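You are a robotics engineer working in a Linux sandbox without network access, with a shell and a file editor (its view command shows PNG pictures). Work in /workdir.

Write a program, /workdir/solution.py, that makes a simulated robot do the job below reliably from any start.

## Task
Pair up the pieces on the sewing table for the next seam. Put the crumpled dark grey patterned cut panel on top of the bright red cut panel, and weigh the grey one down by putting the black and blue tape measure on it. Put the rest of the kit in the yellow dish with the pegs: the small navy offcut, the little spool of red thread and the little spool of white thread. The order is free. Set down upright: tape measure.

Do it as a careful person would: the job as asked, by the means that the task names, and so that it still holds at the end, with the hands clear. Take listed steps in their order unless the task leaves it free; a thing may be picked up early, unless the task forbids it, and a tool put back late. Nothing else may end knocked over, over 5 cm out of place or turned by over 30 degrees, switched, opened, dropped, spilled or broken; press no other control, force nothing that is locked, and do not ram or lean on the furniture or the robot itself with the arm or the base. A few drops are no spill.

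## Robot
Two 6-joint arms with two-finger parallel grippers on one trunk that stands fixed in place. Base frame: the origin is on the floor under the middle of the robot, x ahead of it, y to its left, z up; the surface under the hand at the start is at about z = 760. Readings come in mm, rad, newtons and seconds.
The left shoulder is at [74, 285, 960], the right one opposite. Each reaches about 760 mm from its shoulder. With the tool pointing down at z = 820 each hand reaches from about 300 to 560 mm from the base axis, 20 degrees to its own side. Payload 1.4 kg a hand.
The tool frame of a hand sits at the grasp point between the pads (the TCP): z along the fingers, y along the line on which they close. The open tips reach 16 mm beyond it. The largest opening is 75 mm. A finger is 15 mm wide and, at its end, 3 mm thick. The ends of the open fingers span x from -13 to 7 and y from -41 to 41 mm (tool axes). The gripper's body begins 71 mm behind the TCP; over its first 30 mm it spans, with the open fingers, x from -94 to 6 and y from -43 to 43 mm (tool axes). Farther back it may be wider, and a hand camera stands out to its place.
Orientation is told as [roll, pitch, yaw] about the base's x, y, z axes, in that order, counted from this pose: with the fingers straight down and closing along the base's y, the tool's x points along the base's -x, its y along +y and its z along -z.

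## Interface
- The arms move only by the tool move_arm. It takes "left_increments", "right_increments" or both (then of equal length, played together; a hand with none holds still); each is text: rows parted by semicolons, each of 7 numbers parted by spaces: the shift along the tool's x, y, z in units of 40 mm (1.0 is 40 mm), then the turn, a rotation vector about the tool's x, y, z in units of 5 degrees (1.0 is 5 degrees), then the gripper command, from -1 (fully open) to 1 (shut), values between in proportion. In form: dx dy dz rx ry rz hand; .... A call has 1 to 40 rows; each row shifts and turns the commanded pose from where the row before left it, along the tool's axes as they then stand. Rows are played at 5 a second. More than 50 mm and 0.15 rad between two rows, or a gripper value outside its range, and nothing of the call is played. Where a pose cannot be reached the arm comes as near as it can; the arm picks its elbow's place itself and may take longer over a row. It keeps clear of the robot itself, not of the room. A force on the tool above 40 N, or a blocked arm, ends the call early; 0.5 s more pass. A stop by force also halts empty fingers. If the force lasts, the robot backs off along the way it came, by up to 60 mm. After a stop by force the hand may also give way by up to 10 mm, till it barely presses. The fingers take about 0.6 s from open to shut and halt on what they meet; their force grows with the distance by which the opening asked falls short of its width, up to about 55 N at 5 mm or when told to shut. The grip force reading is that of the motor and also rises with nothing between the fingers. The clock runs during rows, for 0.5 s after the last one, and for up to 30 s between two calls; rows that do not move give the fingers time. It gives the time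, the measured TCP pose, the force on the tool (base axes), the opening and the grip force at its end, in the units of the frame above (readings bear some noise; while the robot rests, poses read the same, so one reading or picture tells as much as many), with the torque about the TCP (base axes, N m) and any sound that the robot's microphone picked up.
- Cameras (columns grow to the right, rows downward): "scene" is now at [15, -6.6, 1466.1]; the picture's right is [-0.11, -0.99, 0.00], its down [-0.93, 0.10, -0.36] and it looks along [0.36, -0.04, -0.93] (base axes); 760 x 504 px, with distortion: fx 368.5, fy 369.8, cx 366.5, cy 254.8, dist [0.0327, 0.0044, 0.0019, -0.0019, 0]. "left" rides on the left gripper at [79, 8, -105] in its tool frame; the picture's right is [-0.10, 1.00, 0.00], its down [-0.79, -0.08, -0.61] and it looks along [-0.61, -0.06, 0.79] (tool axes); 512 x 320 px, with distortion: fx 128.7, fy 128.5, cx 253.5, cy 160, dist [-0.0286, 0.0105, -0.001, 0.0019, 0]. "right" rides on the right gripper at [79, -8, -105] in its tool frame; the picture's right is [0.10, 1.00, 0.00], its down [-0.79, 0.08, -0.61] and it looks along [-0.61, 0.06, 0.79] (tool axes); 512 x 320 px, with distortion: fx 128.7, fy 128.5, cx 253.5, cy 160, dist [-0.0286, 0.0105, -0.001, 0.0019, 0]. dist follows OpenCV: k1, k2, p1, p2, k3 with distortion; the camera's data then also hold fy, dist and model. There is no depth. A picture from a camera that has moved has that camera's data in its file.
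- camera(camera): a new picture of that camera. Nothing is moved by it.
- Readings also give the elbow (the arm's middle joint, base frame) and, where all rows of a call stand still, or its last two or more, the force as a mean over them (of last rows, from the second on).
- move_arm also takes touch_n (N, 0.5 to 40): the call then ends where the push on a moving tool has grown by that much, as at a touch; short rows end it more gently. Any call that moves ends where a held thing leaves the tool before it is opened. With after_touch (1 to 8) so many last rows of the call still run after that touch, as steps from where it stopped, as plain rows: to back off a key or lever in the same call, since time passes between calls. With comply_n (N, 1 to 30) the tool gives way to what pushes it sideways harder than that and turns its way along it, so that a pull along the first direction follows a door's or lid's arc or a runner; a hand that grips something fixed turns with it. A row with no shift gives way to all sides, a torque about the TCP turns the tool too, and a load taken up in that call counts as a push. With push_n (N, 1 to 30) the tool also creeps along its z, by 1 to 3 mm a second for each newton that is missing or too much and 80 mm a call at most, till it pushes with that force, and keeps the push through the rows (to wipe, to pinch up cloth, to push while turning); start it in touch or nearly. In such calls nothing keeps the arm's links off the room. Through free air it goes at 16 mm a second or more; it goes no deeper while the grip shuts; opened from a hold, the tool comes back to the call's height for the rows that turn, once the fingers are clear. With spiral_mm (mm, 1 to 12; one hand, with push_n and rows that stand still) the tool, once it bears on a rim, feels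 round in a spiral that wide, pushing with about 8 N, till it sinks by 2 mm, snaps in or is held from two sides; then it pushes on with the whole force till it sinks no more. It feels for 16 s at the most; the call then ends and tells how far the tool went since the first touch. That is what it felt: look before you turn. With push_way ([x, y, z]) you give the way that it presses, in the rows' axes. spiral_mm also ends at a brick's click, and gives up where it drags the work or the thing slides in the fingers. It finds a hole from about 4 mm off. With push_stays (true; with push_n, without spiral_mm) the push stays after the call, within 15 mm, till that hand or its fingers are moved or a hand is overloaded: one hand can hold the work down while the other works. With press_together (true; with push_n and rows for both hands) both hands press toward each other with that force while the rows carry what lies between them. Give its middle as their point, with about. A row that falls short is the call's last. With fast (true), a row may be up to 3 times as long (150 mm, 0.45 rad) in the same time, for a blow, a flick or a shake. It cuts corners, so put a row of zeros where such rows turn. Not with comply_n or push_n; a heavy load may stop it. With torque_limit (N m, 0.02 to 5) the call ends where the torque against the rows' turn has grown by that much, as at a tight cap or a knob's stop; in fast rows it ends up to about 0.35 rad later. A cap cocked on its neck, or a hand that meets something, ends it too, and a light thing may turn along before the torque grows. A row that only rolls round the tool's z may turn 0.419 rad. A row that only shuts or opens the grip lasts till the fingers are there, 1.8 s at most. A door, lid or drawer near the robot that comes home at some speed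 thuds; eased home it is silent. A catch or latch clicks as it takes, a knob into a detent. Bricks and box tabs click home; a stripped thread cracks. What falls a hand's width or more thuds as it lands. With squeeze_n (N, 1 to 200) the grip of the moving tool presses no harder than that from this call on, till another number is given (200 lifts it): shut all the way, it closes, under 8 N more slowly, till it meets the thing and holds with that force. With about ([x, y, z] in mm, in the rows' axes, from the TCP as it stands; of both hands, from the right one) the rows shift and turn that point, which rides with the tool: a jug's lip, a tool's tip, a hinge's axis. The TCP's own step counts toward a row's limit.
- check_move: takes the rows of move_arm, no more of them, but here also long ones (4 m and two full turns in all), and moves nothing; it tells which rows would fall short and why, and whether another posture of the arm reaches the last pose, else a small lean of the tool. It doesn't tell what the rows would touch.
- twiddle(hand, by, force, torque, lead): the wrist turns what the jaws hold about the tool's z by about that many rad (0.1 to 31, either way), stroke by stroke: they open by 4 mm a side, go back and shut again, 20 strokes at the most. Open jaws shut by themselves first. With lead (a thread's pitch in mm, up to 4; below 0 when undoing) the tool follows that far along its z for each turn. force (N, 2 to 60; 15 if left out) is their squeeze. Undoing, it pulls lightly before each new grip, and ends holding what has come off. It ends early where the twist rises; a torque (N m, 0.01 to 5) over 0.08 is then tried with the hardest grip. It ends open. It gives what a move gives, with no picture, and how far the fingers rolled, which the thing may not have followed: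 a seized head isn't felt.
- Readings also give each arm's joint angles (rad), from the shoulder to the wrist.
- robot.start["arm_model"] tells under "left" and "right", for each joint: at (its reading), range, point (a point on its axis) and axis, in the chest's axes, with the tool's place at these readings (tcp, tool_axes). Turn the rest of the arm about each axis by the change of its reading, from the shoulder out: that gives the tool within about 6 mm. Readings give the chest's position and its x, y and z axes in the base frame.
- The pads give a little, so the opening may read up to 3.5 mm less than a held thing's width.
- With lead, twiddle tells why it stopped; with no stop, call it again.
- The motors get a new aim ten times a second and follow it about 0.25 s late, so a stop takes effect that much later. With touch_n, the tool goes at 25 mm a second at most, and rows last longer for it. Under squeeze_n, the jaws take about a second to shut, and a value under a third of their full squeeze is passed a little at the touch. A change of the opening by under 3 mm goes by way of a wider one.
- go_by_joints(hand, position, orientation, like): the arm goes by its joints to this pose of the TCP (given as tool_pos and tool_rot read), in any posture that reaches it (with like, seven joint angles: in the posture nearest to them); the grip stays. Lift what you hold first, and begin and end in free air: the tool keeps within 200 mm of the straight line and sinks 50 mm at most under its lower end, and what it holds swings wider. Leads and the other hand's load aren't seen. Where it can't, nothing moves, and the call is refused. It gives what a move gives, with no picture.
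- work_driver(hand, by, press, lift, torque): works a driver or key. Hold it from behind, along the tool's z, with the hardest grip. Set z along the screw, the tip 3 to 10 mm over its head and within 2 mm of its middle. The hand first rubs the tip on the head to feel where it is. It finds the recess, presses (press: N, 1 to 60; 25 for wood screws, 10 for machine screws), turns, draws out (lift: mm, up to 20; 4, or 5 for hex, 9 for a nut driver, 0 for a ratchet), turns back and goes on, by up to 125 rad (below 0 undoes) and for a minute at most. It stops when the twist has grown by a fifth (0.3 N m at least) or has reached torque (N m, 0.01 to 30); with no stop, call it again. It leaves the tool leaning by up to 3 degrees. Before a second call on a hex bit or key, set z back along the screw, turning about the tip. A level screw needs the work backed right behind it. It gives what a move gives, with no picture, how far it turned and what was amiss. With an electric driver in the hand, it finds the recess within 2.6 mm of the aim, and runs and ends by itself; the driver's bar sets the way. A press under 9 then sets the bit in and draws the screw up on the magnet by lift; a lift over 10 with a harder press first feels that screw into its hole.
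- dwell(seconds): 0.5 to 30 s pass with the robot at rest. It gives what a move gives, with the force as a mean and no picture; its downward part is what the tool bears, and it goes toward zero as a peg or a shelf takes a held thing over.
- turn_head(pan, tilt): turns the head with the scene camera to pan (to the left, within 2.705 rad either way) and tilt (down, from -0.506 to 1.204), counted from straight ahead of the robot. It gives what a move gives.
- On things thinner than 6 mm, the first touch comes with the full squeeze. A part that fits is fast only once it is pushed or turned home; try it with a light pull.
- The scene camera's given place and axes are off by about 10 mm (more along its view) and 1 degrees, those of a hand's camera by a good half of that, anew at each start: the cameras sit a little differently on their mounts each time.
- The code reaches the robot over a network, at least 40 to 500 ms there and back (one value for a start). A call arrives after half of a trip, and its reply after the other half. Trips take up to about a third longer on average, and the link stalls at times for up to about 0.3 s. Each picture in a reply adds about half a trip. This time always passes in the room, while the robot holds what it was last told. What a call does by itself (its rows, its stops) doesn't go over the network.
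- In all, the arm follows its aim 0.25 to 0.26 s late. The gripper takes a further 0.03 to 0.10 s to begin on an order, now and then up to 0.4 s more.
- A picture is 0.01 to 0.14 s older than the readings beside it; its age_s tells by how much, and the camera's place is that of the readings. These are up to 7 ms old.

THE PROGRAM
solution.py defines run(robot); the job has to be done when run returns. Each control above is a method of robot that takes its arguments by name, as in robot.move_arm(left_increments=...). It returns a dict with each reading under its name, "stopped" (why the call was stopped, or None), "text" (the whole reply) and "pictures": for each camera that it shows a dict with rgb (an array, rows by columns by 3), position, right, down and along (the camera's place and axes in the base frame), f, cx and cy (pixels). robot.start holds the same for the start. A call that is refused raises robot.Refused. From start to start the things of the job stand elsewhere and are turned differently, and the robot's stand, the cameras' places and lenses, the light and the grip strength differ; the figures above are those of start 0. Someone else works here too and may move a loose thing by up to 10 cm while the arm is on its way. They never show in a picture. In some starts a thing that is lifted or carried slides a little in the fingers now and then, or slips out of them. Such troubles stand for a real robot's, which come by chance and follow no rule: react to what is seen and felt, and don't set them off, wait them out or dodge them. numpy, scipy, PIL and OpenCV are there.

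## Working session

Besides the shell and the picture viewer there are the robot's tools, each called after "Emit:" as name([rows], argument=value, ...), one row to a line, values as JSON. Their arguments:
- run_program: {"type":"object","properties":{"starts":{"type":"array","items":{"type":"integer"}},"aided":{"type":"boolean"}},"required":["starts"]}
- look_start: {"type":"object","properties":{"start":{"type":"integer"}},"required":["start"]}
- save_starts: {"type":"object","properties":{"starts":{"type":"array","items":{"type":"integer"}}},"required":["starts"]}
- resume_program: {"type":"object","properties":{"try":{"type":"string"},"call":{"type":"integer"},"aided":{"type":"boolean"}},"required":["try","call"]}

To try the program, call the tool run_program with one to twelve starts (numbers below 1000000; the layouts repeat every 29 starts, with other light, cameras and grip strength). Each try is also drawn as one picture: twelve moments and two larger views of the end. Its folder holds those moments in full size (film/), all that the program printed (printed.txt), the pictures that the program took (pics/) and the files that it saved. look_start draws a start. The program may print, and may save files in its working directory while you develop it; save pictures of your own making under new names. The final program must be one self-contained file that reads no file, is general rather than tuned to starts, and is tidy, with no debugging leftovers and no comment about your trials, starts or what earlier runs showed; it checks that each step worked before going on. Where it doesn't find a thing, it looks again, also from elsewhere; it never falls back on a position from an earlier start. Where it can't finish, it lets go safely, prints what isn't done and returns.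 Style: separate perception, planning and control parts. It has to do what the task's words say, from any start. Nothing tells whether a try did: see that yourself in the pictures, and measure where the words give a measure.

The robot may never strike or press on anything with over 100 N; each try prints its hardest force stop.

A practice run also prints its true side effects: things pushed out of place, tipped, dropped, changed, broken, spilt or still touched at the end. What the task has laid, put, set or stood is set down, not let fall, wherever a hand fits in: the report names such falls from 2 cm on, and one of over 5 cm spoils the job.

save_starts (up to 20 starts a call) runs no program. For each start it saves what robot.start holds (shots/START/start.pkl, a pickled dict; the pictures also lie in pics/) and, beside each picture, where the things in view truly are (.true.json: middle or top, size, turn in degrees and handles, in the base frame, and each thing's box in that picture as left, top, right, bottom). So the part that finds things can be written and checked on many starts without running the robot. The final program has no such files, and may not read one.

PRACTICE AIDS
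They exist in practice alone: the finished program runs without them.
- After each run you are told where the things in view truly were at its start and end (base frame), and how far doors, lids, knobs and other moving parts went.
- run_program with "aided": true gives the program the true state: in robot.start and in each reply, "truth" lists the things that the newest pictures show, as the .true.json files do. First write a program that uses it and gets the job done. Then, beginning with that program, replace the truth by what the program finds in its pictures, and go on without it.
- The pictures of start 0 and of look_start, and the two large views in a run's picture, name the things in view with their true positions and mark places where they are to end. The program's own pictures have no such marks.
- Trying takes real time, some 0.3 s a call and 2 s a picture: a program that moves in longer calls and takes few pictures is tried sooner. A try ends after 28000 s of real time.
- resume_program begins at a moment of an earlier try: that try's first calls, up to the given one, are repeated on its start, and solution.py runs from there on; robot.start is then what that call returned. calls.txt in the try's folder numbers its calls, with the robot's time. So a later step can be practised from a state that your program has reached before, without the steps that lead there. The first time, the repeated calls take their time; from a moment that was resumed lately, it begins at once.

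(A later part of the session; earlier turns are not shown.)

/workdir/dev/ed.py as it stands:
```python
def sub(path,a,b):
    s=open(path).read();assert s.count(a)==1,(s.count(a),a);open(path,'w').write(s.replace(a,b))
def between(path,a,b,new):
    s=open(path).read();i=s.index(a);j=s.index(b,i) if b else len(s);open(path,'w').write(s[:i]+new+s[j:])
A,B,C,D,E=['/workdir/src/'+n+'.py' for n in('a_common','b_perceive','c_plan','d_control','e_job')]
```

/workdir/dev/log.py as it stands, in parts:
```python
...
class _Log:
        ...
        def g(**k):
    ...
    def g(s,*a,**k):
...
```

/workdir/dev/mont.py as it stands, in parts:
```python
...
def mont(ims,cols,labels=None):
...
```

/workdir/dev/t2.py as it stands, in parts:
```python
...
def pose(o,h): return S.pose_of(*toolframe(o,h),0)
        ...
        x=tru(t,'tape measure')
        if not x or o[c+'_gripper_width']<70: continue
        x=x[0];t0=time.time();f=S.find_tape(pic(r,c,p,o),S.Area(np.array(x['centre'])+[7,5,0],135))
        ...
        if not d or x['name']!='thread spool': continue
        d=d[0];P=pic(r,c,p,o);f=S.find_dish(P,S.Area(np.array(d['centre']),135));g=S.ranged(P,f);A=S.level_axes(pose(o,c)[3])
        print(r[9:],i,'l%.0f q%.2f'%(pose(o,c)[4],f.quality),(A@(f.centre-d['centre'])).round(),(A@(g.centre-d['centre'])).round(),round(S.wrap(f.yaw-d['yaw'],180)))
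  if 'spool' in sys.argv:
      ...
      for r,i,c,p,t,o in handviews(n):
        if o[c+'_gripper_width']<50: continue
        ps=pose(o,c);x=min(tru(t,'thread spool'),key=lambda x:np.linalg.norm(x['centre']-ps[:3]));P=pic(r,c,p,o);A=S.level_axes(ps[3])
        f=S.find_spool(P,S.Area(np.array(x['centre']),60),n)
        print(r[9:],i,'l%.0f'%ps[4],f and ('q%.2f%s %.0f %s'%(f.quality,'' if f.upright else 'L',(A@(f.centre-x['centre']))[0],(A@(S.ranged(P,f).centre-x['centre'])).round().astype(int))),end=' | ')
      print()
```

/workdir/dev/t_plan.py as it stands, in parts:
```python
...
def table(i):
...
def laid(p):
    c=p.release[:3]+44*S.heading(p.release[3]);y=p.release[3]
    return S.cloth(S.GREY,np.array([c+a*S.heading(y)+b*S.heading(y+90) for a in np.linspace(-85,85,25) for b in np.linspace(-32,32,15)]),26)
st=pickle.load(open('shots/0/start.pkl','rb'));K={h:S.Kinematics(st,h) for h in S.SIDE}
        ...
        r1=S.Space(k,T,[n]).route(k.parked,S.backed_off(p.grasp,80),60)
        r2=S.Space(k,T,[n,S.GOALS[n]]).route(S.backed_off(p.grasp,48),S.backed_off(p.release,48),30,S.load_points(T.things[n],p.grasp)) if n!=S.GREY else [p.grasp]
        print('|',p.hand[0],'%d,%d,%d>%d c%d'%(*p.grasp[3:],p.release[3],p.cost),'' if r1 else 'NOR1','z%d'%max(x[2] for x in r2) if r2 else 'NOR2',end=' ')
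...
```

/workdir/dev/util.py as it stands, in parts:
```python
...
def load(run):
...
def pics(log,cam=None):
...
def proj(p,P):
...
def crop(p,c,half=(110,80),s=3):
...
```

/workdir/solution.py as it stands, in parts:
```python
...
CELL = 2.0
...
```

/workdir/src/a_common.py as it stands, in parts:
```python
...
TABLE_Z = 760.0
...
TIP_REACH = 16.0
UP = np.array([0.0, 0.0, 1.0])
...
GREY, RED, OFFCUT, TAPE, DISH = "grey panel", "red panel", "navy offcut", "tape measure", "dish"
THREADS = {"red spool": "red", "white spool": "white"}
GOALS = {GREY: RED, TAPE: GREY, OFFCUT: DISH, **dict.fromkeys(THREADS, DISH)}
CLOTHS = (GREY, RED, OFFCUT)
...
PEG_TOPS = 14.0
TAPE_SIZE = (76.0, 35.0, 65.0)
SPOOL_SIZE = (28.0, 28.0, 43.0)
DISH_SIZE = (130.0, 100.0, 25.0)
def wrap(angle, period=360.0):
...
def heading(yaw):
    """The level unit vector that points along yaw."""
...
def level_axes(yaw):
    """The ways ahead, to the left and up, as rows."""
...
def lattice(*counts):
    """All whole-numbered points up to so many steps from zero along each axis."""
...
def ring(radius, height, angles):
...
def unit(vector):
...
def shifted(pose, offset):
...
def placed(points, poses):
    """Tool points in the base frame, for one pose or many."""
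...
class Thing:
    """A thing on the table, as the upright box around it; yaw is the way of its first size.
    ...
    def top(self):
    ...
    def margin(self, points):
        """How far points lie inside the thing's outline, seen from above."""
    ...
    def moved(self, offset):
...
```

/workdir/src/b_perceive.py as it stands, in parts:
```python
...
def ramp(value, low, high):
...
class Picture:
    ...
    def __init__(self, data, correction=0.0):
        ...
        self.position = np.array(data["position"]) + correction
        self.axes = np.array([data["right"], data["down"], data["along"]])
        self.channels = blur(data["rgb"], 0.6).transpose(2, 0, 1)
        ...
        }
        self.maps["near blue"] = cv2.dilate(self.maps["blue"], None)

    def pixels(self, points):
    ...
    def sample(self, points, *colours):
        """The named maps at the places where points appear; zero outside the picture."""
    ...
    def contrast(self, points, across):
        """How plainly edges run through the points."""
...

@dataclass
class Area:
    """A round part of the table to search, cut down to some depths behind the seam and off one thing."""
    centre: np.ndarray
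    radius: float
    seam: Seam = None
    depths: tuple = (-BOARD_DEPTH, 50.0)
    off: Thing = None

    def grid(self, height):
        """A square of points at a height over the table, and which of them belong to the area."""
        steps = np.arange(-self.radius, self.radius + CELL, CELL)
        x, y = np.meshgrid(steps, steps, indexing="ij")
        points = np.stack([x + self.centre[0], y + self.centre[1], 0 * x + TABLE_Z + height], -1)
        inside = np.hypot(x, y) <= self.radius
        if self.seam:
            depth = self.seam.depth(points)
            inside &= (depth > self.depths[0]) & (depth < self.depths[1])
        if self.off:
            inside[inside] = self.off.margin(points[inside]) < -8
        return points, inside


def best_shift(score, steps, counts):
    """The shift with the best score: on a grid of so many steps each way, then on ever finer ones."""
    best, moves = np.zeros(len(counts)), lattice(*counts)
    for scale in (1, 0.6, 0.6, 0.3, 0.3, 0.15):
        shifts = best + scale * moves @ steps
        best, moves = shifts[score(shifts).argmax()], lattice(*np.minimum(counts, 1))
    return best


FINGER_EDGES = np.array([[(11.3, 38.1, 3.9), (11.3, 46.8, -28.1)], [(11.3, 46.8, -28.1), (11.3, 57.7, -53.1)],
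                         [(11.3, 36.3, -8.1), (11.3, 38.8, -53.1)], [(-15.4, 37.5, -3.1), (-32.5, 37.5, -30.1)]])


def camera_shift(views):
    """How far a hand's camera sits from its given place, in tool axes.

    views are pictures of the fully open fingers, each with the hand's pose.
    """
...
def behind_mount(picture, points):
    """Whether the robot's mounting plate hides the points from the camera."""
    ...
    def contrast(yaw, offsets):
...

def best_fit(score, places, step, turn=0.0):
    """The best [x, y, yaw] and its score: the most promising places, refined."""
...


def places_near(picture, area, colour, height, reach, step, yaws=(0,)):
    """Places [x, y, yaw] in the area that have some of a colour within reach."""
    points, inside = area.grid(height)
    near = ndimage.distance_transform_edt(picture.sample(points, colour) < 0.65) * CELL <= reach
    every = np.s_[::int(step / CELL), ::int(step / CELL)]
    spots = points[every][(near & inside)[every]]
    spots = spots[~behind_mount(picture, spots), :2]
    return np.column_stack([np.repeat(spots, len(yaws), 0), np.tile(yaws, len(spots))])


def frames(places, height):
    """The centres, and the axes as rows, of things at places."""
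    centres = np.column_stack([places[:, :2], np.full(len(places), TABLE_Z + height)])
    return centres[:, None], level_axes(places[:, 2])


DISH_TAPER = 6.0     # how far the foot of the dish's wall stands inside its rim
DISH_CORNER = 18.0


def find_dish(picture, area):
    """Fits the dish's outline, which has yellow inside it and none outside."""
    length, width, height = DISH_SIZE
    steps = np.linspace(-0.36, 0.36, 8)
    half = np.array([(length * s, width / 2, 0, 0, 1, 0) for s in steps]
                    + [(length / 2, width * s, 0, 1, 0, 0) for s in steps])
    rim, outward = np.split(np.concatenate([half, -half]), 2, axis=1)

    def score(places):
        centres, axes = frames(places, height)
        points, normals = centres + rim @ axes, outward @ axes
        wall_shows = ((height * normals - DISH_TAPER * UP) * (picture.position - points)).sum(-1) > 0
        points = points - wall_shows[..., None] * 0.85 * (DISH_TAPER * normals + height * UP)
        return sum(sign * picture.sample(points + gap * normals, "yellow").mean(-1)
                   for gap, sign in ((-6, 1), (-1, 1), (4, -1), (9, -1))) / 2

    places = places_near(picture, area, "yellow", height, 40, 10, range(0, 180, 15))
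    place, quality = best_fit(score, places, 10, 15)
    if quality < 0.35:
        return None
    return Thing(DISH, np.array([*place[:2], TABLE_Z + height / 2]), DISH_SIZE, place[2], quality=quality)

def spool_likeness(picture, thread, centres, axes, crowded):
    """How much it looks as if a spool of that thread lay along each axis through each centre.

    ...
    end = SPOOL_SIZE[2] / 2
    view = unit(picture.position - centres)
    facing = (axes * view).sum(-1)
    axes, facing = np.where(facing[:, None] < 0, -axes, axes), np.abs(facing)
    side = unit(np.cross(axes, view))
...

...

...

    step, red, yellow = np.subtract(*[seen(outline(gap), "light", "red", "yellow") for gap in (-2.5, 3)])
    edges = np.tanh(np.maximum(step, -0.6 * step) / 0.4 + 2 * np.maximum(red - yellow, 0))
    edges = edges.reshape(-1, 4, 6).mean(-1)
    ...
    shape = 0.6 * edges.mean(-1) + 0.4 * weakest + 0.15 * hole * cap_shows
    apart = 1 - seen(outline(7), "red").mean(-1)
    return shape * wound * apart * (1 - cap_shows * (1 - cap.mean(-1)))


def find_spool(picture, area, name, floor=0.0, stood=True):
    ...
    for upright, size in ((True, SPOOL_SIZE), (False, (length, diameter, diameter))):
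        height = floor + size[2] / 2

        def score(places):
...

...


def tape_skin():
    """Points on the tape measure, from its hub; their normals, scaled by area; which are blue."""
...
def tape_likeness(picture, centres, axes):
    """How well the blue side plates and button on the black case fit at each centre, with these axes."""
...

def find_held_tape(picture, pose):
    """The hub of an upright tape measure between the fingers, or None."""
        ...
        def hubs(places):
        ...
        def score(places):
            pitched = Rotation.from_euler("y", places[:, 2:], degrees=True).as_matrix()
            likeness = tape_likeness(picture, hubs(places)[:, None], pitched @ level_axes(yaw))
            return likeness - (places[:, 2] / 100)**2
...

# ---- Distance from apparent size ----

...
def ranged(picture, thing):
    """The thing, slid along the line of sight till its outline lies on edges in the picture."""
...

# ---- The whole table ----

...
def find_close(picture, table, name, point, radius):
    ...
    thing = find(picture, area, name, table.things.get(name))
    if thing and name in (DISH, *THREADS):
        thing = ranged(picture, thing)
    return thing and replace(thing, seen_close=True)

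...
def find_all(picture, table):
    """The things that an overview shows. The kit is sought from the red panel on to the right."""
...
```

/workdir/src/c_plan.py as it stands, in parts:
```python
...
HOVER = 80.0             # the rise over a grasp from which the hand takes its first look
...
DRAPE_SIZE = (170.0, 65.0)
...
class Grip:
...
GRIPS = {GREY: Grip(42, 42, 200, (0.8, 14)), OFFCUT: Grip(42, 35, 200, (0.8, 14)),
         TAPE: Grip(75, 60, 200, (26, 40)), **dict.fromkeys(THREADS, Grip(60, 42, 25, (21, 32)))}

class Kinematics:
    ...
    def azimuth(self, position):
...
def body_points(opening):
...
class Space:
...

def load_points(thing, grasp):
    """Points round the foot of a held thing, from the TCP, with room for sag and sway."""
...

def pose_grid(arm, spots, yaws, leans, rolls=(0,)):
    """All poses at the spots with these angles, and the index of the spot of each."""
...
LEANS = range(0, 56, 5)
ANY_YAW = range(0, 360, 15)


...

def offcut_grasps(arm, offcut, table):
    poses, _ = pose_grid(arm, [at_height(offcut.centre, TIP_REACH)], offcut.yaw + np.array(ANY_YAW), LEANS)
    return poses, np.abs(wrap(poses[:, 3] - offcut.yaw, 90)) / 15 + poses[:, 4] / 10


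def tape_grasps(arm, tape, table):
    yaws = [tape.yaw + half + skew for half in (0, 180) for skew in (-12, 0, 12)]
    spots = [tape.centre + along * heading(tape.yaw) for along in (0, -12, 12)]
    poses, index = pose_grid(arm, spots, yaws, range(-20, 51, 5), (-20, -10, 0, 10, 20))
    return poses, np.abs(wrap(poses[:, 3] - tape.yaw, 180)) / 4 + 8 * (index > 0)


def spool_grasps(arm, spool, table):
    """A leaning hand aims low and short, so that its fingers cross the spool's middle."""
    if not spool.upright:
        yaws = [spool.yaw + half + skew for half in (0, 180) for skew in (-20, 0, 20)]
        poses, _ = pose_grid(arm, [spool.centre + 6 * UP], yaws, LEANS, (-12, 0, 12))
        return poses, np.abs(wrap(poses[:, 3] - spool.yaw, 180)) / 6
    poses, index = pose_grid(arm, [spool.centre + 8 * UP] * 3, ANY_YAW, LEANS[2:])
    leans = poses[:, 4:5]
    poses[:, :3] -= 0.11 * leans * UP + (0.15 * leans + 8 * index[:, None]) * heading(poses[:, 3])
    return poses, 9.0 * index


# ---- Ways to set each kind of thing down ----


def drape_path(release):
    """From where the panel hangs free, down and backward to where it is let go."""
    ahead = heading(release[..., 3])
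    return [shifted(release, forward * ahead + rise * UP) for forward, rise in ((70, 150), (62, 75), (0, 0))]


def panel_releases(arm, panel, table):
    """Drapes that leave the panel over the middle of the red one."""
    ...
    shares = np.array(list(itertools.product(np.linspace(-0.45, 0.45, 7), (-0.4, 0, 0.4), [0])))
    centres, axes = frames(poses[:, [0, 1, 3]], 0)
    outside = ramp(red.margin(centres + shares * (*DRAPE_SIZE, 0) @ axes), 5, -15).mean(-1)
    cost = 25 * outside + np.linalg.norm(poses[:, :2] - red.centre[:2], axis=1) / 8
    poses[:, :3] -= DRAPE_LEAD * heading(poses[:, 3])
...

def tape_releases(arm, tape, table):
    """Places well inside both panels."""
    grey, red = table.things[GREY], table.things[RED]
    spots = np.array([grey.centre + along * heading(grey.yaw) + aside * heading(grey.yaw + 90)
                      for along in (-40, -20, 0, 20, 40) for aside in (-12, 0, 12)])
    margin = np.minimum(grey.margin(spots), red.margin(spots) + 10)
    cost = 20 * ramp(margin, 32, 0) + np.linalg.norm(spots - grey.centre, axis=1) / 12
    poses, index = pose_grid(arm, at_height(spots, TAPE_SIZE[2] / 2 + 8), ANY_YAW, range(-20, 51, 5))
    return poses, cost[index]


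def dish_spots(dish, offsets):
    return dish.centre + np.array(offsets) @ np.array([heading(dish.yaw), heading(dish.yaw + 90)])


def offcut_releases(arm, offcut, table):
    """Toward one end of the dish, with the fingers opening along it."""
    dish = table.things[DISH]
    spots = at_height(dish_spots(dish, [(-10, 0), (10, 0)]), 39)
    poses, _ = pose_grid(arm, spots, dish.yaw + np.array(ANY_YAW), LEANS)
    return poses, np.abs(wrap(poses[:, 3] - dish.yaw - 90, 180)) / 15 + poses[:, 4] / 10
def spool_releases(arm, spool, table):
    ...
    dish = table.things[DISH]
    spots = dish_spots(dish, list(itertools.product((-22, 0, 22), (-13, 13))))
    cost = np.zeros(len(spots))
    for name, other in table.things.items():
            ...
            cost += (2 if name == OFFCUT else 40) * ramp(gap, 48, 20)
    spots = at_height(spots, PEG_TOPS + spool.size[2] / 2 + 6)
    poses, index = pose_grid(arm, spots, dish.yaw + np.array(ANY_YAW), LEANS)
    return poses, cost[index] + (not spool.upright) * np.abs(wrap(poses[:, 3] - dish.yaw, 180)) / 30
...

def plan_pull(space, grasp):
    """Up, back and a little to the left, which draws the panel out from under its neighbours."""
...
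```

```bash
cd /workdir && rm -f view/a.png; python - <<'E'
from dev.t2 import *
ims=[];lab=[]
def get(r,i):
    return [q for q in pics(load('runs/'+r)) if q[0]==i][0]
def show(r,i,name,maps,half=(60,50),k=0):
    i,c,p,t,o=get(r,i);P=pic(r,c,p,o);x=tru(t,name)[k];s=180/half[0]
    ims.append(np.uint8(255*(crop(p,x['centre'],half,s)/255)**.75));lab.append('%s %d'%(r[9:],i))
    for m in maps:
        q=dict(p);q['rgb']=np.uint8(255*np.dstack([P.maps[m]]*3));ims.append(crop(q,x['centre'],half,s));lab.append(m)
show('011_start25',28,'tape measure',['blue'])
show('010_start21',39,'tape measure',[])
show('010_start21',243,'thread spool',[],k=-1);show('010_start21',245,'thread spool',[],k=-1)
show('011_start10',100,'peg dish',['yellow'],(90,75));show('010_start21',219,'peg dish',['yellow'],(90,75))
show('011_start13',83,'thread spool',[])
cv2.imwrite('view/a.png',mont(ims,5,lab))
i,c,p,t,o=get('011_start25',28);u=proj(p,tru(t,'tape measure')[0]['centre']).astype(int);print(p['rgb'][u[1],u[0]-16:u[0]+22].T)
E
```

```text
[[51 53 51 47 40 34 29 33 32 32 31 33 33 31 30 33 33 34 34 36 35 37 39 36 41 44 42 42 45 41 39 39 48 55 55 56 56 56]
 [48 50 50 48 44 38 28 28 28 29 28 30 28 26 24 26 28 28 29 31 30 32 33 32 36 41 38 39 41 38 37 39 52 55 51 49 49 49]
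 [47 51 54 60 56 45 30 26 25 24 22 25 25 23 23 25 26 26 27 27 26 27 30 28 32 36 34 34 36 35 41 52 69 66 52 43 42 41]]
```

View /workdir/view/a.png

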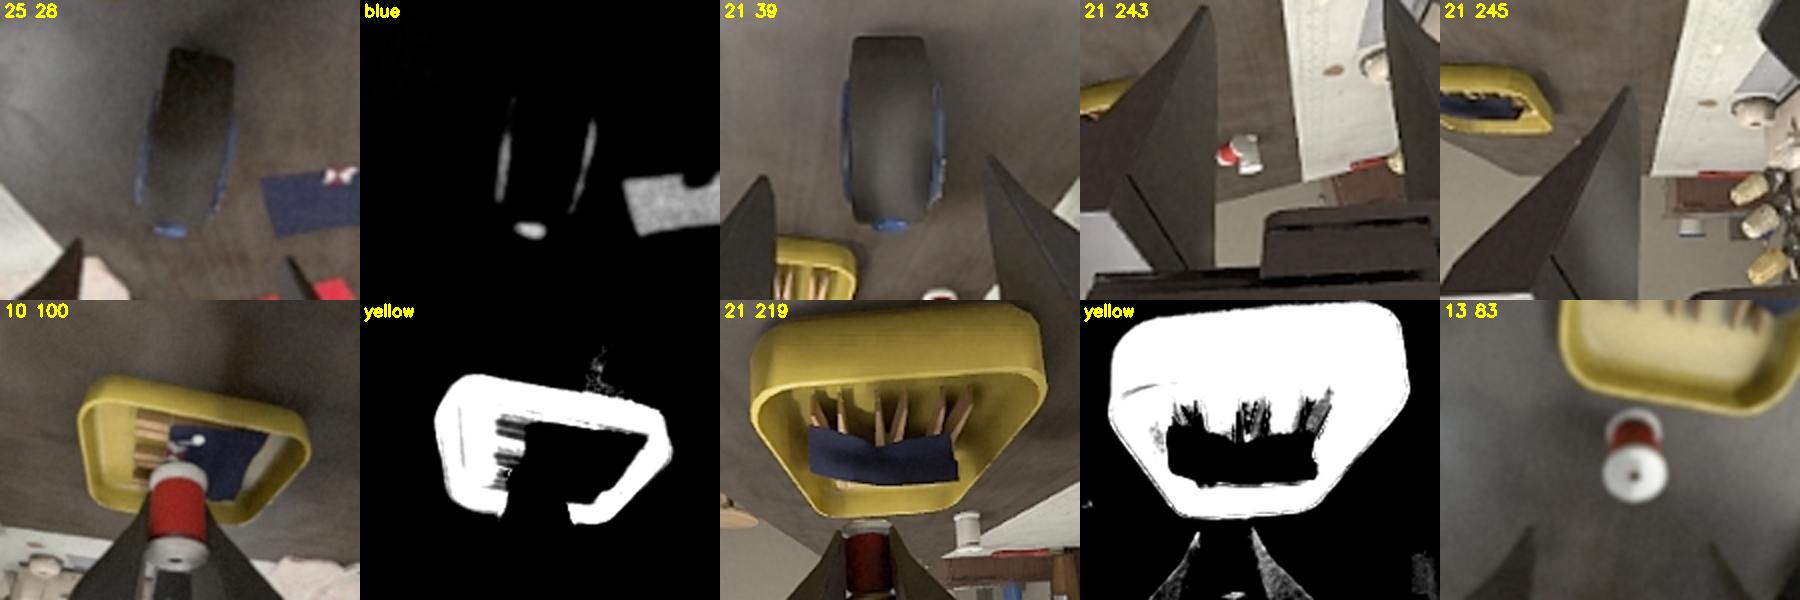

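```bash
cd /workdir && python - <<'E'
from dev.ed import *
sub(B,'''        self.maps["near blue"] = cv2.dilate(self.maps["blue"], None)
''','''        thin_lines = cv2.morphologyEx(self.maps["blue"], cv2.MORPH_TOPHAT, np.ones((7, 7)))
        self.maps["near blue"] = cv2.dilate(np.minimum(self.maps["blue"] + self.close * thin_lines, 1), None)
''')
sub(B,'''        self.axes = np.array([data["right"]''','''        self.close = bool(self.position[2] < TABLE_Z + 450)
        self.axes = np.array([data["right"]''')
between(B,'def best_fit(','def places_near','''def best_fit(picture, likeness, places, step, turn=0.0):
    """The centre and yaw with the best likeness, and that likeness: the most promising places, refined.

    From close up, the apparent size also tells how far along the line of sight the thing is.
    """
    if not len(places):
        return None, None, -np.inf

    def shifted_place(place, shifts):
        centres = place[:3] + shifts[:, :3] * [1, 1, 0]
        return centres + shifts[:, 2:3] * unit(picture.position - centres), place[3] + shifts[:, 3]

    def refined(place):
        def score(shifts):
            return likeness(*shifted_place(place, shifts)) - (shifts[:, 2] / 90)**2

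        steps = np.diag([0.6 * step, 0.6 * step, 8.0, 0.6 * turn])
        shift = best_shift(score, steps, (1, 1, int(picture.close), int(turn > 0)))[None]
        return tuple(value[0] for value in (*shifted_place(place, shift), score(shift)))

    scores = np.concatenate([likeness(part[:, :3], part[:, 3])
                             for part in np.array_split(places, len(places) // 2000 + 1)])
    fits = []
    for _ in range(6):
        place = places[scores.argmax()]
        close = np.linalg.norm((places - place)[:, :2], axis=1) < 3 * step
        scores[close & (np.abs(wrap((places - place)[:, 3])) <= 2 * turn)] = -np.inf
        fits.append(refined(place))
    return max(fits, key=lambda fit: fit[2])


''')
between(B,'def places_near','def spool_likeness','''def places_near(picture, area, colour, height, reach, step, yaws=(0,)):
    """Places [x, y, z, yaw] at a height over the area that have some of a colour within reach."""
    points, inside = area.grid(height)
    near = ndimage.distance_transform_edt(picture.sample(points, colour) < 0.65) * CELL <= reach
    every = np.s_[::int(step / CELL), ::int(step / CELL)]
    spots = points[every][(near & inside)[every]]
    spots = spots[~behind_mount(picture, spots)]
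    return np.column_stack([np.repeat(spots, len(yaws), 0), np.tile(yaws, len(spots))])


DISH_TAPER = 3.0     # how far the foot of the dish's wall stands inside its rim


def find_dish(picture, area):
    """Fits the dish's outline, which has yellow inside it and none outside."""
    length, width, height = DISH_SIZE
    steps = np.linspace(-0.36, 0.36, 8)
    half = np.array([(length * s, width / 2, 0, 0, 1, 0) for s in steps]
                    + [(length / 2, width * s, 0, 1, 0, 0) for s in steps])
    sides, outward = np.split(np.concatenate([half, -half]), 2, axis=1)

    def likeness(centres, yaws):
        normals = outward @ level_axes(yaws)
        rim = centres[:, None] + sides @ level_axes(yaws) + height / 2 * UP
        wall_shows = ((height * normals - DISH_TAPER * UP) * (picture.position - rim)).sum(-1) > 0
        outline = rim - wall_shows[..., None] * 0.9 * (DISH_TAPER * normals + height * UP)
        return sum(-np.sign(gap) * picture.sample(outline + gap * normals, "yellow").mean(-1)
                   for gap in (-6, -1.5, 2.5, 8)) / 2

    places = places_near(picture, area, "yellow", height / 2, 40, 10, range(0, 180, 15))
    centre, yaw, quality = best_fit(picture, likeness, places, 10, 15)
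    return Thing(DISH, centre, DISH_SIZE, yaw, quality=quality) if quality > 0.35 else None


def spool_sides(picture, centres, axes):
    """Axes for each spool, as rows: away from the camera, sideways, and toward its end that shows."""
    view = unit(picture.position - centres)
    facing = (axes * view).sum(-1, keepdims=True)
    axes = np.where(facing < 0, -axes, axes)
    side = unit(np.cross(axes, view))
    return np.stack([np.cross(side, axes), side, axes], -2), np.abs(facing[..., 0])


def spool_outline(margin, count=6):
    """Points round the two ends and along the two flanks of a spool, as it is seen."""
    radius, arc = SPOOL_SIZE[0] / 2 + margin, np.linspace(-80, 80, count)
    ends = ring(radius, -SPOOL_SIZE[2] / 2 - margin * heading(arc)[:, :1], arc)
    flanks = ring(radius - 1.3, np.linspace(-14, 14, count)[:, None], [90])
    return np.concatenate([ends, -ends, flanks, -flanks])


''')
between(B,'    view = unit(picture.position - centres)\n    facing = (axes * view).sum(-1)\n','    edges = np.tanh','''    turned, facing = spool_sides(picture, centres, axes)

    def seen(points, *colours):
        return picture.sample(centres[:, None] + points @ turned, *colours)

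    inner, outer = (seen(spool_outline(margin), "light", "red", "yellow") for margin in (-2.5, 3))
    step, red, yellow = np.subtract(inner, outer)
''')
sub(B,'seen(outline(7)','seen(spool_outline(7)')
sub(B,'as rows: away from the camera, sideways','as rows: toward the camera, sideways')
between(B,'        height = floor + size[2] / 2\n','def tape_skin','''        def likeness(centres, yaws):
            return spool_likeness(picture, thread, centres, UP if upright else heading(yaws), floor > 0)

        yaws, turn = ((0,), 0) if upright else (range(0, 180, 30), 30)
        places = places_near(picture, area, thread, floor + size[2] / 2, 16, 4, yaws)
        centre, yaw, quality = best_fit(picture, likeness, places, 4, turn)
        found.append(Thing(name, centre, size, yaw, upright, floor, quality - 0.1 * (upright != stood)))
    spool = max(found, key=lambda spool: spool.quality)
    if spool.quality < 0.42:
        return None
    return snapped(picture, spool) if picture.close else spool


def snapped(picture, spool):
    """The spool, shifted till its outline lies right on the edges in the picture."""
    turned, _ = spool_sides(picture, spool.centre, UP if spool.upright else heading(spool.yaw))
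    outline, outer = (spool.centre + spool_outline(margin, 12) @ turned for margin in (0, 1))
    view = unit(spool.centre - picture.position)

    def score(shifts):
        rise = spool.top + shifts[:, 2] - spool.size[2] - spool.floor - TABLE_Z
        return picture.contrast(outline + shifts[:, None], outer - outline) - (rise / 30)**2

    return spool.moved(best_shift(score, np.array([turned[1], np.cross(turned[1], view), 4 * view]), (3, 3, 5)))


''')
between(B,'    view = unit(picture.position - centres)\n    shown','    shown =','''    centres = centres[:, None]
    view = unit(picture.position - centres)
''')
between(B,'        def score(places):\n            centres, axes = frames(places, size','def find_held_tape','''        def likeness(centres, yaws):
            return tape_likeness(picture, centres, tipped @ level_axes(yaws))

        places = places_near(picture, area, "near blue", size[2] / 2 + 16, 22, 6, range(0, 360, 20))
        centre, yaw, quality = best_fit(picture, likeness, places - (0, 0, 16, 0), 6, 20)
        quality -= 0.06 * ((roll == 0) != stood)
        if quality > 0.3:
            found.append(Thing(TAPE, centre, size, yaw + 180 * (roll < 0), roll == 0, quality=quality))
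    return max(found, key=lambda tape: tape.quality, default=None)


''')
sub(B,'hubs(places)[:, None], pitched','hubs(places), pitched')
between(B,'# ---- Distance from apparent size','# ---- The whole table','')
sub(B,'''    if thing and name in (DISH, *THREADS):
        thing = ranged(picture, thing)
''','')
sub('dev/t2.py',';g=S.ranged(P,f)','');sub('dev/t2.py',"(A@(g.centre-d['centre'])).round(),round(S.wrap(f.yaw-d['yaw'],180)))","round(S.wrap(f.yaw-d['yaw'],180)),end=' | ')\n    print()")
sub('dev/t2.py',"%.0f %s'%(f.quality,'' if f.upright else 'L',(A@(f.centre-x['centre']))[0],(A@(S.ranged(P,f).centre","%s'%(f.quality,'' if f.upright else 'L',(A@(f.centre")
sub('dev/t2.py',"<50: continue","<50 or (r=='010_start21' and i>243): continue")
sub('dev/t2.py',"<70: continue","<70 or (r[:3]=='010' and 40<i<140): continue")
E
python -m dev.t2 tape dish spool
```

```text
17 28 [-1. -2.] y-2 q0.65 | 17 34 [-1. -1.] y-2 q0.66 | 17 40 [-1. -1.] y-0 q0.67 | 21 33 [-3. -4.] y-3 q0.62 | 21 35 [-2. -8.] y10 q0.48 | 21 37 [-1. -3.] y-0 q0.62 | 21 39 [-2. -3.] y-2 q0.61 | 21 149 [-2. -1.] y-0 q0.63 | 21 151 [-3. -1.] y-2 q0.66 | 7 27 [-9. -3.] y-0 q0.63 | 7 29 [-9. -5.] y-2 q0.65 | 10 39 [-5. 14.] y-12 q0.49 | 10 41 [-6. 11.] y-14 q0.49 | 13 28 [-1.  1.] y-7 q0.60 | 13 30 [-4. -3.] y-5 q0.50 | 22 27 [ 2. -0.] y-4 q0.60 | 22 29 [ 1. -1.] y-4 q0.55 | 25 28 [-4. -0.] y-0 q0.45 | 25 34 [-4. -1.] y-0 q0.46 | 25 40 [-3.  1.] y1 q0.50 | 25 46 [-4.  1.] y1 q0.46 | 25 52 [-5. -2.] y1 q0.50 | 25 58 [-4. -1.] y1 q0.48 | 5 27 [-8.  1.] y5 q0.65 | 5 29 [-6.  1.] y3 q0.62 | 9 26 [ 0. -3.] y-5 q0.69 | 9 28 [-3. -4.] y0 q0.73 | 2.4778265953063965
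17 124 l35 q0.61 [-2. -4. 10.] 1 | 17 148 l29 q0.82 [-3. -2. -1.] -1 | 21 219 l49 q0.68 [ 2. -5.  9.] -3 | 7 83 l19 q0.75 [-6.  1. -5.] -6 | 7 108 l9 q0.77 [-4.  6.  2.] -5 | 10 100 l29 q0.50 [ 28. -24.  -5.] 87 | 10 123 l30 q0.77 [ 1. -1. 10.] -1 | 13 92 l10 q0.78 [ 3. -2.  0.] -5 | 13 119 l15 q0.84 [-3.  5.  2.] -3 | 22 88 l30 q0.81 [ 0. -6.  2.] 6 | 22 114 l10 q0.83 [-4. -7.  2.] 5 | 25 96 l14 q0.79 [-5.  1. -0.] -1 | 25 117 l9 q0.81 [-5. -0.  3.] -1 | 5 78 l19 q0.79 [-4.  1. -2.] 0 | 5 99 l15 q0.83 [-7. -2.  2.] 0 | 9 77 l15 q0.77 [ 0. -4.  8.] -1 | 9 99 l24 q0.80 [-4. -5.  8.] 1 | 
7 64 l25 q1.02 [-2  5 -6] | 7 66 l25 q1.00 [-1  4 -7] | 17 105 l25 q1.10 [-3 -2 -4] | 17 107 l25 q1.03 [-14  -3  -6] | 17 109 l40 q1.05 [ 3 -2 -7] | 17 115 l30 q1.01 [6 1 1] | 17 117 l35 q1.05 [ 4 -1  2] | 21 205 l40 q1.13 [ 4 -6  4] | 21 207 l39 q0.99 [ -5 -10   7] | 21 209 l45 q0.93 [ 4 -4  7] | 21 211 l50 q0.97 [ 2 -2  7] | 7 74 l20 q1.09 [-3  4 -5] | 7 76 l21 q1.07 [-3  4 -5] | 10 84 l-0 q0.62 [-16  -1   0] | 10 90 l30 q0.92 [12 11  9] | 10 92 l30 q0.96 [ 8 11  8] | 13 83 l10 q0.52 [-4  3  2] | 13 85 l10 q0.63 [-7  3  4] | 22 79 l30 q0.97 [ 2 -2  1] | 22 81 l30 q1.02 [ 5 -2 -1] | 25 86 l15 q1.02 [-1  3  0] | 25 88 l15 q1.08 [ 0  3 -1] | 5 69 l20 q0.97 [-2  1 -2] | 5 71 l21 q1.00 [-1  2 -2] | 9 68 l16 q1.09 [6 0 2] | 9 70 l15 q1.10 [ 5 -2  1] | 
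7 87 l10 q1.14 [-5  5  3] | 7 89 l11 q1.14 [-4  6  3] | 17 139 l30 q1.14 [-3  2 -5] | 17 141 l31 q1.14 [-2  2 -5] | 21 243 l25 q0.55 [-1  4 15] | 7 99 l10 q1.14 [-4  4  2] | 7 101 l10 q1.14 [-3  5  2] | 10 112 l26 q0.75 [14 -6  5] | 10 114 l29 q0.78 [14 -9  9] | 10 116 l31 q0.94 [ 10 -10   8] | 13 110 l15 q1.12 [1 3 2] | 13 112 l16 q1.13 [2 4 0] | 22 105 l10 q1.02 [ 1 -1  0] | 22 107 l11 q1.02 [ 1 -1 -1] | 25 108 l10 q1.13 [-2  3  3] | 25 110 l10 q1.13 [-2  3  2] | 5 90 l15 q1.13 [-4  3  2] | 5 92 l15 q1.14 [-3  3  1] | 9 90 l25 q0.81 [ 7 -1  4] | 9 92 l25 q0.83 [ 5 -1  4] | 
```

```bash
cd /workdir && python - <<'E'
from dev.ed import *
sub(B,'''    places = places_near(picture, area, "yellow", height / 2, 40, 10, range(0, 180, 15))
''','''    places = np.concatenate([places_near(picture, area, "yellow", height / 2 + rise, 40, 10, range(0, 180, 15))
                             for rise in ((-8, 0, 8) if picture.close else (0,))])
''')
sub(C,'''    centres, axes = frames(poses[:, [0, 1, 3]], 0)
    outside = ramp(red.margin(centres + shares * (*DRAPE_SIZE, 0) @ axes), 5, -15).mean(-1)
''','''    draped = poses[:, None, :3] + shares * (*DRAPE_SIZE, 0) @ level_axes(poses[:, 3])
    outside = ramp(red.margin(draped), 5, -15).mean(-1)
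''')
sub(C,'Grip(75, 60, 200, (26, 40)), **dict.fromkeys(THREADS, Grip(60, 42, 25, (21, 32)))','Grip(75, 60, 200, (22, 73)), **dict.fromkeys(THREADS, Grip(60, 42, 25, (21, 47)))')
between(C,'def load_points','def pose_grid','''def load_points(thing, seat):
    """Points round the foot of a held thing, from the TCP, with room for sag and sway."""
    if thing.name in CLOTHS:
        return ring(30, -32, range(0, 360, 45))
    foot = seat[2] - thing.size[2] / 2 - 5
    return np.concatenate([ring(thing.size[0] / 2 + margin, foot, range(0, 360, 20)) for margin in (-12, 8)])


''')
between(C,'def offcut_grasps','# ---- Ways to set each','''def offcut_grasps(arm, offcut, table):
    spots = offcut.centre + 18 * lattice(1, 1, 0) @ level_axes(offcut.yaw)
    off_centre = np.linalg.norm(spots - offcut.centre, axis=1)
    poses, index = pose_grid(arm, at_height(spots, TIP_REACH), offcut.yaw + np.array(ANY_YAW), LEANS[::2])
    spot_cost = off_centre * (0.3 + 2 * (offcut.margin(spots) < 8))
    return poses, spot_cost[index] + np.abs(wrap(poses[:, 3] - offcut.yaw, 90)) / 15 + poses[:, 4] / 10


def tape_grasps(arm, tape, table):
    """Across its flat sides; one that lies is taken by its rim, from over its round top."""
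    if not tape.upright:
        spot = tape.centre + 3 * UP - 3 * heading(tape.yaw + 90)
        poses, _ = pose_grid(arm, [spot], (tape.yaw - 90, tape.yaw + 90), TAPE_LEANS)
        return poses, np.zeros(len(poses))
    yaws = [tape.yaw + half + skew for half in (0, 180) for skew in (-12, 0, 12)]
    spots = [tape.centre + along * heading(tape.yaw) for along in (0, -12, 12)]
    poses, index = pose_grid(arm, spots, yaws, TAPE_LEANS[4:], (-20, -10, 0, 10, 20))
    return poses, np.abs(wrap(poses[:, 3] - tape.yaw, 180)) / 4 + 8 * (index > 0)


def spool_grasps(arm, spool, table):
    """A leaning hand aims low and short, so that its fingers cross the spool's middle."""
    if not spool.upright:
        yaws = [spool.yaw + half + skew for half in (0, 180) for skew in (-20, 0, 20, 90)]
        poses, _ = pose_grid(arm, [spool.centre + 6 * UP], yaws, LEANS, (-12, 0, 12))
        skew = np.abs(wrap(poses[:, 3] - spool.yaw, 180))
        return shifted(poses, -4 * heading(poses[:, 3])), np.minimum(skew / 6, 5)
    poses, index = pose_grid(arm, [spool.centre + 6 * UP] * 3, ANY_YAW, LEANS[2:])
    leans = poses[:, 4:5]
    poses[:, :3] -= 0.08 * leans * UP + (3 + 0.1 * leans + 5 * index[:, None]) * heading(poses[:, 3])
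    return poses, 7.0 * index


''')
between(C,'def tape_releases','def dish_spots','''def tape_releases(arm, tape, table):
    """Places with grey all round them and red under that."""
    grey, red = table.things[GREY], table.things[RED]
    spots = grey.centre + 8 * lattice(7, 4, 0) @ level_axes(grey.yaw)
    near = np.linalg.norm((spots[:, None] - grey.cover)[..., :2], axis=-1) < 38
    bare = 1 - near.sum(-1) * CELL**2 / (np.pi * 38**2)
    cost = 40 * bare + 15 * ramp(red.margin(spots), 25, -10) + np.linalg.norm(spots - grey.centre, axis=1) / 8
    best = np.argsort(cost)[[0, 1, 2, 4, 6, 9, 12, 16, 20, 25, 30, 40]]
    poses, index = pose_grid(arm, at_height(spots[best], TAPE_SIZE[2] / 2 + 4), ANY_YAW, TAPE_LEANS)
    return poses, cost[best][index]


''')
sub(C,'''    """Toward one end of the dish, with the fingers opening along it."""
    dish = table.things[DISH]
    spots = at_height(dish_spots(dish, [(-10, 0), (10, 0)]), 39)
''','''    """Over the middle of the dish, with the fingers opening along it."""
    dish = table.things[DISH]
    spots = dish_spots(dish, [(0, 0)], 39)
''')
between(C,'def dish_spots','def offcut_releases','''def dish_spots(dish, offsets, height):
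    return dish.centre + np.array(offsets) @ level_axes(dish.yaw)[:2] + (height - DISH_SIZE[2] / 2) * UP


''')
sub(C,'''(-13, 13))))
''','''(-13, 13))), PEG_TOPS + spool.size[2] / 2)
''')
sub(C,'''    spots = at_height(spots, PEG_TOPS + spool.size[2] / 2 + 6)
''','')
between(C,'@dataclass\nclass Plan','def plan_pull','''@dataclass
class Plan:
    """One hand's poses to take and to leave a thing; seat is the thing's centre in the hand's level axes."""
    hand: str
    grasp: np.ndarray
    release: np.ndarray
    seat: np.ndarray
    cost: float


def seat_of(thing, pose):
    return np.zeros(3) if thing.name in CLOTHS else level_axes(pose[3]) @ (thing.centre - pose[:3]) * [1, 0, 1]


def leaving_leans(thing, grasps):
    """A rigid thing is left at the lean at which it was taken; a lying tape measure is tipped onto its foot."""
    if thing.name == TAPE and not thing.upright:
        return grasps[:, 4] - 85 * np.sign(wrap(grasps[:, 3] - thing.yaw))
    return grasps[:, 4]


def plan_move(arm, name, table, like=None, held=False):
    """The best way for one arm to bring a thing to its goal, or None.

    With like, an earlier plan, it keeps close to that; once the thing is held, to its very grasp.
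    """
    thing, grip = table.things[name], GRIPS[name]
    find_grasps, find_releases = WAYS[name]
    if held:
        grasps, grasp_costs = like.grasp[None], np.zeros(1)
    else:
        grasps, grasp_costs = find_grasps(arm, thing, table)
        grasp_costs = grasp_costs + Space(arm, table, (name, *CLOTHS)).cost(grasps, grip.taking, HOVER)
    seat = like.seat if held else seat_of(thing, grasps[grasp_costs.argmin()])
    releases, release_costs = find_releases(arm, thing, table)
    releases = shifted(releases, -seat @ level_axes(releases[:, 3]))
    space = Space(arm, table, (name, GOALS[name], *CLOTHS))
    release_costs = release_costs + space.cost(releases, grip.leaving, HOVER)
    if like:
        grasp_costs += np.abs(grasps - like.grasp)[:, 3:].sum(1) / 4
        release_costs += np.abs(releases - like.release).sum(1) / 40
    costs = grasp_costs[:, None] + release_costs
    if name not in CLOTHS:
        costs[leaving_leans(thing, grasps)[:, None] != releases[:, 4]] = np.inf
    i, j = np.unravel_index(costs.argmin(), costs.shape)
    return Plan(arm.hand, grasps[i], releases[j], seat, costs[i, j]) if np.isfinite(costs[i, j]) else None


''')
sub(C,'''ANY_YAW = range(0, 360, 15)
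''','''TAPE_LEANS = range(-40, 51, 5)
ANY_YAW = range(0, 360, 15)
''')
sub('dev/t_plan.py','S.load_points(T.things[n],p.grasp)','S.load_points(T.things[n],p.seat)')
sub('dev/t_plan.py','for a in np.linspace(-85,85,25) for b in np.linspace(-32,32,15)','for a in np.arange(-85,85,2) for b in np.arange(-32,32,2)')
E
cat > dev/t_lying.py <<'E'
from dev.t_plan import *
for i in (0,9,13,5,17):
    T=table(i);p=min(filter(None,(S.plan_move(k,S.GREY,T) for k in K.values())),key=lambda p:p.cost);T.things[S.GREY]=laid(p);t=T.things[S.TAPE];g=T.things[S.GREY].centre
    for f in (0,.5,1):
        c=S.at_height(t.centre*(1-f)+g*f,17.5);print(i,c[:2],end=' ')
        for b in range(0,360,30):
            T.things[S.TAPE]=S.Thing(S.TAPE,c,(76,65,35),b-90,False)
            P=[p for p in (S.plan_move(k,S.TAPE,T) for k in K.values()) if p]
            p=min(P,key=lambda p:p.cost,default=None);print(('%s%d c%d'%(p.hand[0],p.grasp[4],p.cost) if p else '-').ljust(9),end='')
        print()
E
python -m dev.t_plan 0 9 10 17 21 25; time python -m dev.t_lying
```

```text
0  | l 0,40,0>-60 c6  z776 | r 39,15,0>60 c4  z844 | r 90,0,0>0 c2  z846 | r 14,20,0>-60 c3  z847 | r -14,10,0>-60 c5  z868 4
9  | l 0,40,0>-44 c6  z776 | r 53,15,0>29 c4  z844 | r 0,0,0>0 c1  z846 | r 0,15,0>-15 c2  z847 | r 0,25,0>-45 c4  z846 4
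10 | l 0,40,0>-29 c5  z776 | r -14,25,0>44 c8  z844 | r 0,0,0>0 c2  z846 | r 15,30,0>0 c4  z846 | r -15,25,0>-60 c4  z866 4
17 | l 60,15,0>-90 c6  z776 [244.3 257. ]| l -76,10,0>-74 c7  z844 [244.3 257. ]| r 44,10,0>44 c4  z846 | r 45,30,0>30 c4  z846 | r 15,30,0>29 c5  z846 4
21 | l 30,15,0>-90 c10  z776 [231.4 292. ]| l -33,10,0>-89 c5  z844 [231.4 292. ]| r 45,10,0>44 c4  z846 | l -30,40,0>-30 c5  z845 | NONE white spool4
25 | l 0,40,0>-29 c6  z776 | r 64,25,0>60 c5  z844 | r 89,0,0>0 c2  z846 | r 15,10,0>15 c2  z848 | r -15,10,0>-30 c2  z848 5
0 [ 314. -238.] -        -        -        -        -        -        -        -        r-35 c14 r-35 c11 r-35 c11 -        
0 [297.3 -53.8] -        -        r45 c13  r45 c14  r-35 c11 r-35 c18 -        l-35 c20 l-35 c12 l45 c13  l45 c13  -        
0 [280.6 130.4] -        -        -        l-35 c13 r-35 c12 r-35 c18 -        l-35 c14 l-35 c12 l-35 c12 -        -        
9 [ 545. -281.] r45 c17  -        r45 c21  -        -        -        -        -        -        -        r-35 c12 r45 c13  
9 [ 487.8 -150.5] r45 c13  r45 c13  r45 c15  r-35 c11 -        -        -        -        -        l45 c20  r-35 c11 l45 c13  
9 [430.6 -20. ] r45 c14  l-35 c11 r45 c13  r45 c14  r-35 c11 -        -        -        l-35 c11 l45 c14  l45 c13  r-35 c12 
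13 [ 498. -187.] r45 c13  r45 c15  r45 c15  -        -        -        -        -        -        -        r-35 c11 r45 c14  
13 [414.3 -53.5] l45 c13  l-35 c12 r45 c13  r-35 c12 r45 c17  -        -        -        l45 c16  l45 c13  l45 c13  r-35 c12 
13 [330.6  80. ] -        -        l-35 c11 r45 c14  r-35 c12 -        -        l-35 c15 l-35 c12 l-35 c12 l45 c13  -        
5 [508. -85.] l45 c13  r45 c13  -        r-35 c15 -        -        -        -        -        l45 c14  l45 c13  l45 c13  
5 [444.3  22.3] l45 c13  l-35 c11 r45 c14  r45 c14  r45 c17  -        -        -        l-35 c16 l45 c14  l45 c13  r-35 c11 
5 [380.6 129.6] l45 c13  l-35 c12 l-35 c11 r45 c14  r-35 c12 -        -        -        l-35 c11 l-35 c12 l45 c13  l45 c13  
17 [514. 165.] l45 c13  l45 c13  l45 c13  -        -        -        -        -        -        -        -        l45 c12  
17 [379.2 211. ] l45 c12  l45 c13  l45 c13  l-35 c16 -        -        -        -        -        -        l45 c13  l45 c12  
17 [244.3 257. ] -        -        -        l-35 c16 l-35 c15 l-35 c15 l-35 c15 -        l-35 c16 l-40 c20 -        -        
real	4m30.984s
user	4m13.103s
sys	0m17.947s
```

```bash
cd /workdir
python - <<'E'
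from dev.t_plan import *
T=table(21);w=T.things['white spool'];print({n:t.centre[:2].tolist() for n,t in T.things.items()},T.things[S.DISH].yaw)
k=K['right'];print(k.limits,k.straight_elbow,k.upper,k.fore,k.neck,k.wrist,np.linalg.norm((w.centre-k.base)[:2]),k.azimuth(w.centre))
sp=S.Space(k,T,('white spool',*S.CLOTHS));az=k.azimuth(w.centre)
for lean in (40,45,50,55,60):
  for dy in (0,):
    out=[]
    for short in (0,5,10,15,20,25):
        p=np.array([*(w.centre+2*S.UP-short*S.heading(az+dy)),az+dy,lean,0])
        out.append('%d:%s'%(short,[int(min(sp.risk(S.backed_off(p,h),60),999)) for h in(0,80)]))
    print(lean,dy,*out,'body z',S.placed(S.body_points(60),p)[:,2].min().round()-760)
E
```

```text
{'tape measure': [435.0, 100.0], 'dish': [525.0, -51.0], 'red spool': [613.0, 43.0], 'white spool': [711.0, -97.0], 'red panel': [232.42584568965023, 291.0], 'navy offcut': [307.0, 104.0], 'grey panel': [275.873629022557, 547.6797615707167]} -45.0
[[-2.6  3. ]
 [-1.5  2.1]
 [ 0.   3.1]
 [-1.5  1.5]
 [ 0.   3.1]
 [-2.1  2.1]] 0.24037427949134926 264.0001893938715 252.19129643982563 73.99211334969178 [ -44.    -0.1 -166.3] 682.1073522547606 17.313937340139873
40 0 0:[999, 999] 5:[999, 999] 10:[999, 999] 15:[999, 999] 20:[999, 0] 25:[999, 0] body z 34.0
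45 0 0:[999, 0] 5:[999, 0] 10:[999, 0] 15:[999, 0] 20:[102, 0] 25:[113, 0] body z 22.0
50 0 0:[113, 0] 5:[204, 0] 10:[204, 0] 15:[204, 0] 20:[114, 0] 25:[214, 0] body z 9.0
55 0 0:[271, 0] 5:[282, 0] 10:[293, 0] 15:[284, 0] 20:[175, 0] 25:[266, 0] body z -3.0
60 0 0:[328, 0] 5:[339, 0] 10:[346, 0] 15:[346, 0] 20:[337, 0] 25:[340, 0] body z -15.0
```

```bash
cd /workdir && python - <<'E'
from dev.t_plan import *
T=table(21);w=T.things['white spool'];k=K['right']
sp=S.Space(k,T,('white spool',*S.CLOTHS));az=k.azimuth(w.centre)
for lb in (.36,.3):
 S.Kinematics.LEAST_BEND=lb;S.Kinematics.JOINT_MARGIN=.05
 for lean in (40,45,50):
  for dy in (0,7,15):
   for dz in(3,9):
    out=[]
    for short in (0,5,10,15,20,25):
        p=np.array([*(w.centre+dz*S.UP-short*S.heading(az+dy)),az+dy,lean,0])
        out.append('%d:%s'%(short,int(min(sp.risk(p,60),999))))
    if lb==.36 or dy==7: print(lb,lean,dy,dz,*out)
E
python -m dev.rep 010_start21 . 208 216
```

```text
0.36 40 0 3 0:999 5:999 10:999 15:999 20:999 25:999
0.36 40 0 9 0:999 5:999 10:999 15:999 20:999 25:999
0.36 40 7 3 0:999 5:999 10:999 15:999 20:999 25:999
0.36 40 7 9 0:999 5:999 10:999 15:999 20:999 25:999
0.36 40 15 3 0:999 5:999 10:999 15:999 20:999 25:999
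0.36 40 15 9 0:999 5:999 10:999 15:999 20:999 25:999
0.36 45 0 3 0:999 5:999 10:999 15:999 20:101 25:112
0.36 45 0 9 0:999 5:999 10:999 15:999 20:8 25:9
0.36 45 7 3 0:999 5:999 10:999 15:999 20:1 25:2
0.36 45 7 9 0:999 5:999 10:999 15:999 20:0 25:0
0.36 45 15 3 0:999 5:999 10:999 15:999 20:999 25:1
0.36 45 15 9 0:999 5:999 10:999 15:999 20:999 25:0
0.36 50 0 3 0:18 5:18 10:18 15:18 20:19 25:119
0.36 50 0 9 0:9 5:9 10:10 15:12 20:14 25:114
0.36 50 7 3 0:10 5:10 10:10 15:10 20:10 25:10
0.36 50 7 9 0:4 5:5 10:5 15:5 20:5 25:5
0.36 50 15 3 0:999 5:9 10:9 15:9 20:9 25:9
0.36 50 15 9 0:999 5:4 10:4 15:4 20:4 25:4
0.3 40 7 3 0:999 5:999 10:999 15:999 20:999 25:999
0.3 40 7 9 0:999 5:999 10:999 15:999 20:999 25:999
0.3 45 7 3 0:999 5:999 10:999 15:1 20:1 25:2
0.3 45 7 9 0:999 5:999 10:999 15:999 20:0 25:0
0.3 50 7 3 0:10 5:10 10:10 15:10 20:10 25:10
0.3 50 7 9 0:4 5:5 10:5 15:5 20:5 25:5
== runs/010_start21
208 l [628 32 834 -30 45 0 ] [ 0 -1 6 ] [ 1 -0 0] 59.8
209 SIGHT red spool [673 14 781] y0 q0.94
210 l [646 30 834 -30 50 0 ] [-0 -4 5] [-13 5 0] 59.8
211 SIGHT red spool [670 17 781] y0 q0.93
212 l [648 30 824 -30 50 0 ] [-1 -3 6] [-9 3 1] 59.8
213 l [664 21 784 -30 50 0 ] [-2 -2 6] [-10 4 1] 59.8
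214 l [666 23 777 -30 50 0 ] [-3 -4 5] [-5 2 1] 59.8
215 l [667 25 778 -30 50 0 ] [-2 -4 6] [-2 0 0] 59.8
216 l [667 25 778 -30 50 0 ] [-2 -3 5] [-7 4 1] 24.5
```

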